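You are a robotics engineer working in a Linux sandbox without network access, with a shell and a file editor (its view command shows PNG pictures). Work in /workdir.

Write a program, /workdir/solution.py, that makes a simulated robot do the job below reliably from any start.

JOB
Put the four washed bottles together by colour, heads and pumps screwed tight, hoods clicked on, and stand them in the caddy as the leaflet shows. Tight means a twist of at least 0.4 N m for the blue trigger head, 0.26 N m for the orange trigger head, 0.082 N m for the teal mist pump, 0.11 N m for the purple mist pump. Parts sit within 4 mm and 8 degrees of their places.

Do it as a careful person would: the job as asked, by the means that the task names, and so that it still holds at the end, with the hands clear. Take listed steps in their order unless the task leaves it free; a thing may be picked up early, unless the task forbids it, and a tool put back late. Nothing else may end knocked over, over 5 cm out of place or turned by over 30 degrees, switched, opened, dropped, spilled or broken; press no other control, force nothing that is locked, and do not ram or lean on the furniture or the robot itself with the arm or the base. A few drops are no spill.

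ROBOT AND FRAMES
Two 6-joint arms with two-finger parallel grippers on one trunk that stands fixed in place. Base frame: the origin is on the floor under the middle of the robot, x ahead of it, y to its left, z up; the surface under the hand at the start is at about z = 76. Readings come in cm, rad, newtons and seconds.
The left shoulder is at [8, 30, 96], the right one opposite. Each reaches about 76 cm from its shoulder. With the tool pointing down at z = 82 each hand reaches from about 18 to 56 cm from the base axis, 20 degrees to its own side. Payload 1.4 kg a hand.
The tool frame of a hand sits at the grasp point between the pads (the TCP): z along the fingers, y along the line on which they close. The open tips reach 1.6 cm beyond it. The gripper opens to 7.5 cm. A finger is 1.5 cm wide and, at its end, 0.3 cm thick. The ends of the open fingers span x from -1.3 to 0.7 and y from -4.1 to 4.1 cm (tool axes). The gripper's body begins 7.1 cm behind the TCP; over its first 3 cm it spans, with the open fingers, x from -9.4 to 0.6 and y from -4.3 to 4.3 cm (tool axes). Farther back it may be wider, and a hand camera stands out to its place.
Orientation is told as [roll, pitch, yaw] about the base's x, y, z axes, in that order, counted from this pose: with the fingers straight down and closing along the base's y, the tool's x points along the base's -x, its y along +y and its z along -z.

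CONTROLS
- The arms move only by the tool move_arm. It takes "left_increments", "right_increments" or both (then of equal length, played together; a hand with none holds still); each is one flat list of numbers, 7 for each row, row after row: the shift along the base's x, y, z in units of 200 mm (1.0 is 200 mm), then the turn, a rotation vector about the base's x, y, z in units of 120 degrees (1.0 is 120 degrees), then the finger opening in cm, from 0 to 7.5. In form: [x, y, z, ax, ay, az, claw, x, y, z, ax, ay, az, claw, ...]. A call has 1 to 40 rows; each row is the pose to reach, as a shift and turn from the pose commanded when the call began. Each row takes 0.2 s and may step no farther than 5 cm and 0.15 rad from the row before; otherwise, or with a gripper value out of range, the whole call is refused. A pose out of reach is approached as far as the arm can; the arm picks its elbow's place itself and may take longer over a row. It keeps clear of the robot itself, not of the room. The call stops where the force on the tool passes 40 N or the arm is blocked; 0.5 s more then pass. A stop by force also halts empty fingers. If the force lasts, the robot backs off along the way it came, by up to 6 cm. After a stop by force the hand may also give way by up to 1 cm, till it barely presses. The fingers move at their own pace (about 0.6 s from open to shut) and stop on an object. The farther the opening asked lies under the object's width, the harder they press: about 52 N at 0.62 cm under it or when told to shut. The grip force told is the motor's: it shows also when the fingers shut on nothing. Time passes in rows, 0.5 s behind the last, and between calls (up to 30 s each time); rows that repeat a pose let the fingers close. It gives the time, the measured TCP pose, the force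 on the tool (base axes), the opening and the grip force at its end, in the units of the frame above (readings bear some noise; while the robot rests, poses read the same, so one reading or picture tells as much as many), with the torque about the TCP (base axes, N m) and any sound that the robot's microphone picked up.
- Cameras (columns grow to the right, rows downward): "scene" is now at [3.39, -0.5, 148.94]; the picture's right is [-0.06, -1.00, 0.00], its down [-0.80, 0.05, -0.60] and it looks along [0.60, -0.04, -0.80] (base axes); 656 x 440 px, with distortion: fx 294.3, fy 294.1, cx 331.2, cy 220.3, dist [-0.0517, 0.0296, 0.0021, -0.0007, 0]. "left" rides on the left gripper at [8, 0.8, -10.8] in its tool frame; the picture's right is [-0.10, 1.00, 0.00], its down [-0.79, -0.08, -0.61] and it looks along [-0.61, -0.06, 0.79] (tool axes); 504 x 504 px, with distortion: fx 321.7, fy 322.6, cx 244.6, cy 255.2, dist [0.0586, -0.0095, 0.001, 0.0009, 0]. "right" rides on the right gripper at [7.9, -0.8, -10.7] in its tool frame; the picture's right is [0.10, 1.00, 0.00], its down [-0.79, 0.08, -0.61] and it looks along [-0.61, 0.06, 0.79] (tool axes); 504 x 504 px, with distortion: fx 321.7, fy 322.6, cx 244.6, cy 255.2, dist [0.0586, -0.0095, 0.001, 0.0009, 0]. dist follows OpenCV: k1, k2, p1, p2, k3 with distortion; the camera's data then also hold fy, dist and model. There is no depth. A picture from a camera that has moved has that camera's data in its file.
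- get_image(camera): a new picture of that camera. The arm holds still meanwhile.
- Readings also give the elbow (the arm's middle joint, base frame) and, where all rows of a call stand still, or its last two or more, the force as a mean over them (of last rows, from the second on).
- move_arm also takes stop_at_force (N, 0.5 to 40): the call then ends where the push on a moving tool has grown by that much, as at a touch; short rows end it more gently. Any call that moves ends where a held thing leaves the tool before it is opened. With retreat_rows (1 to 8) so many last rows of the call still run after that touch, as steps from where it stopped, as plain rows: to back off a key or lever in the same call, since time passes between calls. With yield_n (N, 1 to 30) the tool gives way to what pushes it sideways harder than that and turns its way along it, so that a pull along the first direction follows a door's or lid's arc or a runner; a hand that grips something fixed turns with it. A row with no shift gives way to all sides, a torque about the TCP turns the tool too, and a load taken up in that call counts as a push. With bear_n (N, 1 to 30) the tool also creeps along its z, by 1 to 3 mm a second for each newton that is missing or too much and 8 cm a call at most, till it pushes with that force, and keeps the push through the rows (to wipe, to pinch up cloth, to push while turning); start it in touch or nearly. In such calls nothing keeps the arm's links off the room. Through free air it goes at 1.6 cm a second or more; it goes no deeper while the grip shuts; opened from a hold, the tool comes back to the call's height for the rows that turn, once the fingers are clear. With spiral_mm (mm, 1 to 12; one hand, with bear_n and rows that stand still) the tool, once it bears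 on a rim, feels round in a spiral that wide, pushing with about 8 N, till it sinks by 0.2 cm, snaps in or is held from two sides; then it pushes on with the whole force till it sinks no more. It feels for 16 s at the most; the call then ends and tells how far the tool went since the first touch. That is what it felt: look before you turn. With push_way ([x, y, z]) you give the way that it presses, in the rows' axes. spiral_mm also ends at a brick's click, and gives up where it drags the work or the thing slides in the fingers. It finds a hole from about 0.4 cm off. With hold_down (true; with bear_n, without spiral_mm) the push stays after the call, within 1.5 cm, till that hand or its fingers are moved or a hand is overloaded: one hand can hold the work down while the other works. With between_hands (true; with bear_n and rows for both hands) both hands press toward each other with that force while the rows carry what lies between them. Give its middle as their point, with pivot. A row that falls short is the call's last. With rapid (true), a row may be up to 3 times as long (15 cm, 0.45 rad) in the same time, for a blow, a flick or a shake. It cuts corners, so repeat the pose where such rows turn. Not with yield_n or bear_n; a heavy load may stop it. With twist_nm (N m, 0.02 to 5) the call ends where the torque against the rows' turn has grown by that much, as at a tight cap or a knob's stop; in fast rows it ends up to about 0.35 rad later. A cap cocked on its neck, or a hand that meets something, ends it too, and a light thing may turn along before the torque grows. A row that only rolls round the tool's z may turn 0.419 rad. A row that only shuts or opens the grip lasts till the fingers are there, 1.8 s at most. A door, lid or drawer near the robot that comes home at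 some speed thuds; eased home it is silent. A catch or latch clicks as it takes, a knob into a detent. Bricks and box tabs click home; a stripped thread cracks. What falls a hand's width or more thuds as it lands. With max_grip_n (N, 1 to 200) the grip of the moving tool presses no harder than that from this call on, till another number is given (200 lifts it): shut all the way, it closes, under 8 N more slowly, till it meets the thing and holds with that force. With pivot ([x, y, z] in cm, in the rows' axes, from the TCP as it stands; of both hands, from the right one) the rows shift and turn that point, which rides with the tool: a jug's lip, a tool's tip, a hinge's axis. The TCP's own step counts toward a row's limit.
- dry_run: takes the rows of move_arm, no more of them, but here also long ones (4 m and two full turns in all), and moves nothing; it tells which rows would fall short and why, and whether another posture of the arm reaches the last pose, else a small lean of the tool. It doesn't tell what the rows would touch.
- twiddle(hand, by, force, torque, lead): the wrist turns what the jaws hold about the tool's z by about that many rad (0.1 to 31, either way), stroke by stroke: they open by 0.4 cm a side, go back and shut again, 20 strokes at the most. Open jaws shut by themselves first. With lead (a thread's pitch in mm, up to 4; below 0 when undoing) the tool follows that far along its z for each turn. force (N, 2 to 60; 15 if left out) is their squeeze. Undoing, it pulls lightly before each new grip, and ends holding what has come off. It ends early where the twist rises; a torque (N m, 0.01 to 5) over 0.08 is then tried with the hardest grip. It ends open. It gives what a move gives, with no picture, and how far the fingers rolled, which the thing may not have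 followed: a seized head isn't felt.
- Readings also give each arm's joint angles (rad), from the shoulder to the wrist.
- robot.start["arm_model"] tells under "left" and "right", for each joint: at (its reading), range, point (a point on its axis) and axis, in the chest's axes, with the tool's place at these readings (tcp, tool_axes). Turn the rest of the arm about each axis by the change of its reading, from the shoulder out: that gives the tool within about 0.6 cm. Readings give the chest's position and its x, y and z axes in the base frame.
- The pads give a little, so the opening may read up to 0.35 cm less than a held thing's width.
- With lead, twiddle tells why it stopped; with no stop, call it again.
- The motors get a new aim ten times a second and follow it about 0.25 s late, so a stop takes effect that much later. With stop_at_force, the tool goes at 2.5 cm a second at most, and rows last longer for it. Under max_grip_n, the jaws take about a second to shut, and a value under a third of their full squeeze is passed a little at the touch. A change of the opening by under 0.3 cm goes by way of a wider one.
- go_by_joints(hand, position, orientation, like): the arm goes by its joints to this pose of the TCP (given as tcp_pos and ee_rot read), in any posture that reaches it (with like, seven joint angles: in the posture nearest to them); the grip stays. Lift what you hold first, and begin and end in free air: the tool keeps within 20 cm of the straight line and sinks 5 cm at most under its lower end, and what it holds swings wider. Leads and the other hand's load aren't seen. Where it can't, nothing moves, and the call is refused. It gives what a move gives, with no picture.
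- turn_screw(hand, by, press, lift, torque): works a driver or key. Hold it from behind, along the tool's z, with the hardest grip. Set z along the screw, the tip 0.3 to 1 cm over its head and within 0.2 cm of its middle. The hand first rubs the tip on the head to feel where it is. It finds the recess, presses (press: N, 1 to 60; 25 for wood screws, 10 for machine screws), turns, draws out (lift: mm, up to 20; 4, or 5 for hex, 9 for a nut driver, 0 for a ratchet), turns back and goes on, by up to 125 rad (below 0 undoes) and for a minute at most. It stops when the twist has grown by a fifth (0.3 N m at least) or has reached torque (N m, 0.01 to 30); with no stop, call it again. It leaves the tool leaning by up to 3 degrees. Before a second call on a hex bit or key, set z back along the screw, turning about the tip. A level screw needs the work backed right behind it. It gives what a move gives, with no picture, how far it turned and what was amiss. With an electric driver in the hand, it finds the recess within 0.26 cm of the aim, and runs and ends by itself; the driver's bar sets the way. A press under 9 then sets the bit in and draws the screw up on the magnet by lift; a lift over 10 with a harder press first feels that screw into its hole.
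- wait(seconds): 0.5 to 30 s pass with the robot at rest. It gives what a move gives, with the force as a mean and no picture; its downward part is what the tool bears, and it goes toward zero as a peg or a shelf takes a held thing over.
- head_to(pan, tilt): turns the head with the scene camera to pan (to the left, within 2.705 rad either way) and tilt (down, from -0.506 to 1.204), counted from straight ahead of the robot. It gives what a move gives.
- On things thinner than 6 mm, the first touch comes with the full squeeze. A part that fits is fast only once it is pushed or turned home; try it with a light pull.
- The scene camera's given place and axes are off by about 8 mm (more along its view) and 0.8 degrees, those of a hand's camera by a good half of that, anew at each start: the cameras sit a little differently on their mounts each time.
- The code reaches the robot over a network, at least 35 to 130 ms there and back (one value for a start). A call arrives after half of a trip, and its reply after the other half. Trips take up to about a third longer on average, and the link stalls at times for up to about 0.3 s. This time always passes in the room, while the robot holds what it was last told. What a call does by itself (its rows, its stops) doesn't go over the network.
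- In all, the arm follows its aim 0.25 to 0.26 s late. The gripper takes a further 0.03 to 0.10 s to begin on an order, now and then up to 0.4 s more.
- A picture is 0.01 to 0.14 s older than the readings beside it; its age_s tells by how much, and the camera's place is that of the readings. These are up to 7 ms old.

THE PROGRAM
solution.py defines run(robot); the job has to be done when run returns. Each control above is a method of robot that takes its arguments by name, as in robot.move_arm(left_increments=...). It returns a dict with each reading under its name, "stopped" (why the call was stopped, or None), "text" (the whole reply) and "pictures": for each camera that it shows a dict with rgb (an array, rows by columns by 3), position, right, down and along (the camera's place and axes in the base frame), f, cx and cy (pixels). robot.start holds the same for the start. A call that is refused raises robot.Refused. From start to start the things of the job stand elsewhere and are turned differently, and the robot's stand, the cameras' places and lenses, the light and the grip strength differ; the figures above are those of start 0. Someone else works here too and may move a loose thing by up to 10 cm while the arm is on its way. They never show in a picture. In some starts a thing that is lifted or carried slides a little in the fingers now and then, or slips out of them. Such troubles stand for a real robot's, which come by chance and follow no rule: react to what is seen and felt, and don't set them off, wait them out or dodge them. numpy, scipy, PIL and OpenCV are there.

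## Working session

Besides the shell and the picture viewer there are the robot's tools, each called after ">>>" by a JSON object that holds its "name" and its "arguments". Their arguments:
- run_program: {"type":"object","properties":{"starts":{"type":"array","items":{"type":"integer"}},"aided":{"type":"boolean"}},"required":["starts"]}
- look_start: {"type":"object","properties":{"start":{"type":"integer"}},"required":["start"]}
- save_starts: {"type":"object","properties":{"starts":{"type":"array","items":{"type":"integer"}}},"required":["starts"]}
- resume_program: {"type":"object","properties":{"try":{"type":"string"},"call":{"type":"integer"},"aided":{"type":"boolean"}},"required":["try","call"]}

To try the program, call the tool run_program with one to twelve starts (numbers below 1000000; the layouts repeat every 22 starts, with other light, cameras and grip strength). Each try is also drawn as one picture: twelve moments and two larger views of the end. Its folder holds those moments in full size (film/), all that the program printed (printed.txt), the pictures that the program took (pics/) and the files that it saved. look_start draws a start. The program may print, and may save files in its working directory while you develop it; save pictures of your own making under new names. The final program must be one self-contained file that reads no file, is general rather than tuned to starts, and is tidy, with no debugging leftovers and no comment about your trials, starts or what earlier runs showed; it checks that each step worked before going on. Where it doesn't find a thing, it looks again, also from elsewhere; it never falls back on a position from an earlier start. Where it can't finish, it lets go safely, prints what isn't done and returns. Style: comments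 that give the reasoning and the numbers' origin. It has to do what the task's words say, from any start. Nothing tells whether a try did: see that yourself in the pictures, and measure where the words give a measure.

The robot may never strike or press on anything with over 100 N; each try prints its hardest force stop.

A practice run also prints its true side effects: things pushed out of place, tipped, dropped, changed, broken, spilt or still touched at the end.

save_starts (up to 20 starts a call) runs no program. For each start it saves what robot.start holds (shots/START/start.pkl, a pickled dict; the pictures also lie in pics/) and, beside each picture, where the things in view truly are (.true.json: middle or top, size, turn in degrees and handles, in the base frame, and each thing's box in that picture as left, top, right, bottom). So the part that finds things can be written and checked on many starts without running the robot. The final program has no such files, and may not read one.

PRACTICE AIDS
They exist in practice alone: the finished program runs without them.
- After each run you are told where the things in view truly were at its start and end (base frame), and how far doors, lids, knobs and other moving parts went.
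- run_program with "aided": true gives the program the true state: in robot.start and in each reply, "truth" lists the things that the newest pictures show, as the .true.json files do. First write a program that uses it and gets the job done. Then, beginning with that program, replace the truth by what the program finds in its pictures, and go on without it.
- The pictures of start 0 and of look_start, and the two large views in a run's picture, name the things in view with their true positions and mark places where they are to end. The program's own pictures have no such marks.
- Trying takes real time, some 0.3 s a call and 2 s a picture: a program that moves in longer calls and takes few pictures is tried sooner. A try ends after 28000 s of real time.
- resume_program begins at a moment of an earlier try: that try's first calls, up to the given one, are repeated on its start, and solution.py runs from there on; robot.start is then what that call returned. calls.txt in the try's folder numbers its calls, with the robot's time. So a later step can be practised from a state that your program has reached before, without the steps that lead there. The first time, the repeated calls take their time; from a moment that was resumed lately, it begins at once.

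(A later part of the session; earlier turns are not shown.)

>>> {"name": "run_program", "arguments": {"starts": [8,18], "aided": true}}

```text
start 8: the program ran to its end; ended at 121 s after 86 calls; force stops 0; side effects: none; picture: runs/025_start8/film.png
truly, at the start (base frame, cm): blue sprayer body middle [66.3, 25.8, 82.4], turned -81.0 degrees; teal mister body middle [64.8, 5.1, 81.0], turned 147.0 degrees; purple mister body middle [43.6, 7.1, 81.0], turned -132.0 degrees; orange sprayer body middle [49.8, 32.7, 82.4], turned 106.0 degrees; blue trigger head middle [57.0, -28.9, 79.0], turned -97.0 degrees; orange trigger head middle [50.6, -46.7, 77.8], turned -150.0 degrees; teal mist pump middle [50.4, -25.0, 82.7], turned -90.0 degrees; purple mist pump middle [50.5, -32.1, 82.6], turned -90.0 degrees; teal spray hood middle [39.5, -20.4, 77.8], turned -27.0 degrees; purple spray hood middle [38.2, -33.8, 77.8], turned -114.0 degrees; brown work mat middle [52.5, -5.0, 81.3], turned -90.0 degrees; bottle caddy middle [54.5, -5.0, 78.4], turned -90.0 degrees; blue gym shorts middle [55.7, 67.9, 79.5], its own corners (two of the hem, then the upper outer ends) [[56.9, 72.2, 76.1], [45.3, 71.5, 76.1], [44.1, 60.6, 76.5], [58.7, 58.1, 76.2]], the middle of its top edge [48.3, 65.3, 76.2], 18% lying open
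truly, at the end (base frame, cm): blue sprayer body middle [66.3, 25.8, 82.4], turned -81.0 degrees; teal mister body middle [64.8, 5.1, 81.0], turned 147.0 degrees; purple mister body middle [43.6, 7.1, 81.0], turned -132.0 degrees; orange sprayer body middle [49.8, 32.7, 82.4], turned 106.0 degrees; blue trigger head middle [57.1, -28.9, 79.0], turned -98.0 degrees; orange trigger head middle [53.0, -46.1, 77.8], turned -137.0 degrees; teal mist pump middle [50.4, -25.0, 82.7], turned -90.0 degrees; purple mist pump middle [50.5, -32.1, 82.6], turned -90.0 degrees; teal spray hood middle [39.5, -20.4, 77.8], turned -27.0 degrees; purple spray hood middle [38.2, -33.8, 77.8], turned -114.0 degrees; right bench drawer middle [54.8, -44.0, 63.3], slid to 0.0 (shut 0.0, open 31.0); brown work mat middle [52.5, -5.0, 81.3], turned -90.0 degrees; grey tray middle [76.0, -60.0, 77.1], turned -178.0 degrees; bottle caddy middle [54.5, -5.0, 78.4], turned -90.0 degrees; bottle leaflet middle [78.5, -20.0, 89.3], turned -90.0 degrees; blue gym shorts middle [55.7, 67.9, 79.5], its own corners (two of the hem, then the upper outer ends) [[56.9, 72.2, 76.1], [45.3, 71.5, 76.1], [44.1, 60.6, 76.5], [58.7, 58.1, 76.2]], the middle of its top edge [48.3, 65.3, 76.2], 18% lying open
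truly, parts that move: left bench drawer slides from 0 (shut) to 310 (open) mm: 0 at the start, 0 to 0 on the way, 0 at the end; right bench drawer slides from 0 (shut) to 310 (open) mm: 0 at the start, 0 to 0 on the way, 0 at the end; kitchen scale tare button slides from 0 (shut) to 2 (open) mm: -0 at the start, -0 to -0 on the way, -0 at the end
DRAG 55 90 3 [-2.2  0.9 -0.2] [-0.1  0.1  0. ] -150.0 -150.0
DRAG 37 0 3 [ 3.2 -0.   0.1] [ 2.1  0.3 -0.1] -149.0 -142.0
DRAG 55 90 8 [-2.   0.5 -0.3] [0.  0.1 0.4] -142.0 -141.0
DRAG 37 0 8 [-0.3 -0.3 -0.1] [0.1 0.  0. ] -140.0 -139.0

start 18: the program ran to its end; ended at 131 s after 92 calls; force stops 0; side effects: none; picture: runs/025_start18/film.png
truly, at the start (base frame, cm): blue sprayer body middle [39.3, 43.9, 78.8], turned 167.0 degrees; teal mister body middle [39.2, 19.8, 81.0], turned 28.0 degrees; purple mister body middle [34.0, 4.8, 81.0], turned 142.0 degrees; orange sprayer body middle [54.4, 27.3, 82.4], turned -32.0 degrees; blue trigger head middle [54.7, -24.1, 79.0], turned -14.0 degrees; orange trigger head middle [45.1, -41.7, 79.0], turned -116.0 degrees; teal mist pump middle [40.5, -25.0, 82.6], turned -90.0 degrees; purple mist pump middle [40.5, -32.0, 82.6], turned -90.0 degrees; teal spray hood middle [29.4, -23.8, 77.8], turned 66.0 degrees; purple spray hood middle [36.0, -27.7, 77.8], turned 104.0 degrees; brown work mat middle [42.5, -5.0, 81.3], turned -90.0 degrees; bottle caddy middle [44.5, -5.0, 78.4], turned -90.0 degrees; bottle leaflet middle [68.5, -20.0, 89.3], turned -90.0 degrees; left bench drawer middle [44.8, 18.0, 63.3], slid to 0.0 (shut 0.0, open 31.0)
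truly, at the end (base frame, cm): blue sprayer body middle [39.3, 43.9, 78.8], turned 167.0 degrees; teal mister body middle [39.2, 19.8, 81.0], turned 28.0 degrees; purple mister body middle [34.0, 4.8, 81.0], turned 142.0 degrees; orange sprayer body middle [54.4, 27.3, 82.4], turned -32.0 degrees; blue trigger head middle [54.7, -24.0, 79.0], turned -14.0 degrees; orange trigger head middle [48.0, -43.4, 79.0], turned -126.0 degrees; teal mist pump middle [40.5, -25.0, 82.6], turned -90.0 degrees; purple mist pump middle [40.5, -32.0, 82.6], turned -90.0 degrees; teal spray hood middle [29.4, -23.8, 77.8], turned 66.0 degrees; purple spray hood middle [36.0, -27.7, 77.8], turned 104.0 degrees; right bench drawer middle [44.8, -44.0, 63.3], slid to 0.0 (shut 0.0, open 31.0); brown work mat middle [42.5, -5.0, 81.3], turned -90.0 degrees; grey tray middle [66.0, -60.0, 77.1], turned -178.0 degrees; bottle caddy middle [44.5, -5.0, 78.4], turned -90.0 degrees; bottle leaflet middle [68.5, -20.0, 89.3], turned -90.0 degrees; blue gym shorts middle [45.7, 67.9, 79.5], its own corners (two of the hem, then the upper outer ends) [[46.9, 72.2, 76.1], [35.3, 71.5, 76.1], [34.1, 60.6, 76.5], [48.7, 58.1, 76.2]], the middle of its top edge [38.3, 65.3, 76.2], 18% lying open
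truly, parts that move: left bench drawer slides from 0 (shut) to 310 (open) mm: 0 at the start, 0 to 0 on the way, 0 at the end; right bench drawer slides from 0 (shut) to 310 (open) mm: 0 at the start, 0 to 0 on the way, 0 at the end
DRAG 37 0 3 [-3.3 -0.1 -1.5] [1.  0.4 0. ] -116.0 -114.0
DRAG 55 -90 5 [3.  0.8 0. ] [ 0.7 -0.7 -1. ] -114.0 -119.0
DRAG 10 0 5 [ 1.2  2.  -0.8] [ 1.2 -0.3  0. ] -120.0 -123.0
DRAG 55 -90 5 [-3.2 -0.4 -1.9] [ 0.6 -0.9  0. ] -123.0 -126.0
```

```bash
cd /workdir/runs; for s in 8 18; do echo == $s; grep -n "VARIANT\|tip over\|DRAG\|bear_n" 025_start$s/log.txt | cut -c1-260; done
```

```text
== 8
46:VARIANT 55 90 3 az 340 0.33130711229855514 0.9676568350115723 [ 0.77 -0.28 -0.57]
62: #32 t60.9  r n4 p[46.46, -41.21, 80.52] F[-1.3, 0.9, 3.9] T[-0.03, -0.07, -0.03] o0.0/37.2 {'bear_n': 3, 'push_way': [0, 0, -1]}  
63:tip over target [ 0.49 -0.09  0.28]
64: #33 t62.8  r n7 p[44.2, -40.22, 80.28] F[-0.3, -0.2, 5.0] T[-0.06, -0.01, 0.0] o0.0/37.0 {'bear_n': 3, 'push_way': [0, 0, -1]}  
67:DRAG hand [-2.22  0.92 -0.18] thing [-0.1  0.1  0. ] yaw -150.0 -150.0 tilt 92 93
73:VARIANT 37 0 3 az 0 0.8053219318602816 2.0 [ 0.6  0.  -0.8]
91: #50 t80.1  r n4 p[46.39, -41.83, 80.71] F[-3.1, 1.0, 4.0] T[-0.04, 0.13, -0.02] o0.0/36.0 {'bear_n': 3, 'push_way': [0, 0, -1]}  
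92:tip over target [-0.06  0.02  0.5 ]
93: #51 t82.1  r n7 p[49.45, -41.85, 80.78] F[-3.7, 0.9, 4.4] T[-0.01, 0.08, -0.01] o0.0/36.7 {'bear_n': 3, 'push_way': [0, 0, -1]}  
96:DRAG hand [ 3.17 -0.01  0.09] thing [ 2.1  0.3 -0.1] yaw -149.0 -142.0 tilt 92 90
102:VARIANT 55 90 8 az 350 0.31377902804937285 0.9424768799794478 [ 0.81 -0.14 -0.57]
118: #66 t99.1  r n4 p[47.68, -41.59, 80.58] F[-1.8, 0.8, 3.1] T[0.0, -0.08, -0.03] o0.0/37.3 {'bear_n': 8, 'push_way': [0, 0, -1]}  
119:tip over target [ 0.62 -0.12  0.24]
120: #67 t101.0  r n7 p[45.64, -41.08, 80.32] F[1.2, 0.0, 5.3] T[-0.05, -0.04, -0.06] o0.0/37.1 {'bear_n': 8, 'push_way': [0, 0, -1]}  
123:DRAG hand [-1.99  0.47 -0.3 ] thing [0.  0.1 0.4] yaw -142.0 -141.0 tilt 92 96
129:VARIANT 37 0 8 az 0 0.8596894507086619 2.0 [ 0.6  0.  -0.8]
144: #81 t116.1  r n4 p[47.74, -41.92, 80.65] F[-3.8, 0.7, 9.5] T[0.03, 0.16, 0.0] o0.0/36.6 {'bear_n': 8, 'push_way': [0, 0, -1]}  
145:tip over target [-0.04  0.01  0.49]
146: #82 t118.1  r n7 p[47.22, -42.25, 80.59] F[4.1, 1.5, 5.5] T[0.03, -0.07, -0.03] o0.0/37.0 {'bear_n': 8, 'push_way': [0, 0, -1]}  
149:DRAG hand [-0.34 -0.3  -0.11] thing [0.1 0.  0. ] yaw -140.0 -139.0 tilt 92 93
== 18
46:VARIANT 37 0 3 az 0 0.5016513471838113 1.9492926344581578 [ 0.6  0.  -0.8]
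64: #34 t63.1  r n4 p[39.01, -39.35, 80.38] F[0.3, 0.2, 2.1] T[-0.03, 0.03, 0.01] o0.0/41.2 {'bear_n': 3, 'push_way': [0, 0, -1]}  
65:tip over target [0.33 0.09 0.51]
66: #35 t65.1  r n7 p[35.64, -39.48, 78.83] F[1.4, -0.5, 0.1] T[0.05, 0.01, 0.02] o0.0/41.5 {'bear_n': 3, 'push_way': [0, 0, -1]}  
69:DRAG hand [-3.31 -0.05 -1.48] thing [1.  0.4 0. ] yaw -116.0 -114.0 tilt 102 102
75:VARIANT 55 -90 5 az 10 0.34483528539949626 2.0 [ 0.81  0.14 -0.57]
92: #51 t83.3  r n4 p[39.31, -39.72, 79.99] F[-0.4, -0.6, 6.0] T[0.02, -0.1, -0.04] o0.0/41.0 {'bear_n': 5, 'push_way': [0, 0, -1]}  
93:tip over target [ 0.4  -0.01  0.44]
94: #52 t85.3  r n7 p[42.29, -38.97, 80.01] F[-5.5, 0.5, 7.5] T[-0.14, 0.03, -0.04] o0.0/41.2 {'bear_n': 5, 'push_way': [0, 0, -1]}  
97:DRAG hand [2.99 0.75 0.01] thing [ 0.7 -0.7 -1. ] yaw -114.0 -119.0 tilt 102 88
103:VARIANT 10 0 5 az 250 0.4177540631510075 1.6018576765024148 [-0.06 -0.16 -0.98]
122: #70 t106.4  r n4 p[40.51, -39.52, 80.13] F[-1.6, 0.1, 4.9] T[-0.01, 0.14, 0.04] o0.0/41.0 {'bear_n': 5, 'push_way': [0, 0, -1]}  
123:tip over target [-0.21  0.06  0.23]
124: #71 t108.4  r n7 p[41.66, -37.37, 79.28] F[-2.0, -5.2, 6.5] T[0.42, 0.06, 0.11] o0.0/41.2 {'bear_n': 5, 'push_way': [0, 0, -1]}  
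127:DRAG hand [ 1.18  2.   -0.8 ] thing [ 1.2 -0.3  0. ] yaw -120.0 -123.0 tilt 102 102
133:VARIANT 55 -90 5 az 10 0.3969371484731572 2.0 [ 0.81  0.14 -0.57]
150: #87 t126.2  r n4 p[40.89, -40.11, 79.97] F[-0.5, 0.2, 3.3] T[-0.09, 0.06, 0.05] o0.0/40.9 {'bear_n': 5, 'push_way': [0, 0, -1]}  
151:tip over target [ 0.44 -0.09  0.45]
152: #88 t128.3  r n7 p[37.74, -40.68, 78.0] F[0.9, 0.8, 3.1] T[0.01, 0.04, -0.05] o0.0/41.1 {'bear_n': 5, 'push_way': [0, 0, -1]}  
155:DRAG hand [-3.18 -0.44 -1.92] thing [ 0.6 -0.9  0. ] yaw -123.0 -126.0 tilt 102 102
```

```bash
cd /workdir
cp -r src src_bak2; grep -n "FIXTURES + cell.loose\|free_arms" src/*.py | cut -c1-170; cat dev/ed.py
```

```text
src/f_cell.py:132:    def free_arms(self):
src/g_plan.py:126:    return FIXTURES + cell.loose(arm.held) + cell.other(arm).shapes()
src/g_plan.py:131:    return FIXTURES + cell.loose(*without) + cell.other(arm).shapes(PARKED)
src/g_plan.py:239:    rising = gaps(skin + np.arange(0, 13, 0.4)[:, None, None] * UP, FIXTURES + cell.loose(thing), 1, False)
src/g_plan.py:373:    for arm in cell.free_arms() if len(goal.poses) else ():
src/g_plan.py:414:    gap = np.minimum(gaps(points, FIXTURES + cell.loose(thing), 5, False), gaps(points, [(TRUNK, cell.base)], 5, False))
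src/g_plan.py:445:            keep_serving(arm, grasps, goal, FIXTURES + cell.loose(thing))
src/g_plan.py:470:    obstacles = FIXTURES + cell.loose(bottle)
src/g_sight.py:237:        for guess in candidates(thing, evidences, way, FIXTURES + cell.loose(thing)):
src/g_sight.py:327:        views = views[-3:] + list(filter(None, [look_at(cell, cell.free_arms(), points, distance, views[-3:], lost)]))
src/g_track.py:160:        views += filter(None, [look_at(cell, cell.free_arms(), points, 19, views, [thing], side=side)])
src/g_track.py:182:            views += filter(None, [look_at(cell, cell.free_arms(), area((x - 9, x + 9), (y - 9, y + 9)), 27, views)])
src/h_hands.py:52:    if room(arm, T[None], np.array([pick.opening]), np.array([pick.width]), 0, FIXTURES + cell.loose(thing))[0] < 0:
src/h_hands.py:123:    free = gaps(T[:, :3, 3], FIXTURES + cell.loose(), 10, False)
src/i_shift.py:271:    if room(arm, T[None], np.zeros(1), np.zeros(1), 0, FIXTURES + cell.loose())[0] < 0:
src/i_shift.py:289:    field = Field(FIXTURES + cell.loose(thing), (x - 32, y - 32, BENCH_TOP - 0.5), (x + 32, y + 32, 102), True)
src/i_shift.py:291:    for arm in cell.free_arms():
src/i_shift.py:299:    found = find_push(field, thing, cell.free_arms())
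src/j_screw.py:76:    others = FIXTURES + cell.loose(thing, bottle)
src/j_screw.py:78:    for arm in cell.free_arms():
src/j_screw.py:89:    arm, kind, obstacles = cell.holder(closure), closure.kinds[0], FIXTURES + cell.loose(closure, bottle)
src/j_screw.py:153:    obstacles, best = FIXTURES + cell.loose(arm.held), (0.8, None)
src/k_job.py:155:    view = look_at(cell, cell.free_arms(), area((-3, 3), (-13, 13)) + 6 * UP, 30)
def sub(path, old, new, count=1):
    path='/workdir/src/'+path.removesuffix('.py')+'.py' if '/' not in path else path
    s=open(path).read()
    assert s.count(old)>=1, (path, old[:80])
    assert count==0 or s.count(old)==1, ('ambiguous',path, old[:80])
    open(path,'w').write(s.replace(old,new))
def between(path,a,b,new):
    path='/workdir/src/'+path.removesuffix('.py')+'.py' if '/' not in path else path
    s=open(path).read(); i=s.index(a); j=s.index(b,i) if b else len(s)
    open(path,'w').write(s[:i]+new+s[j:])
```

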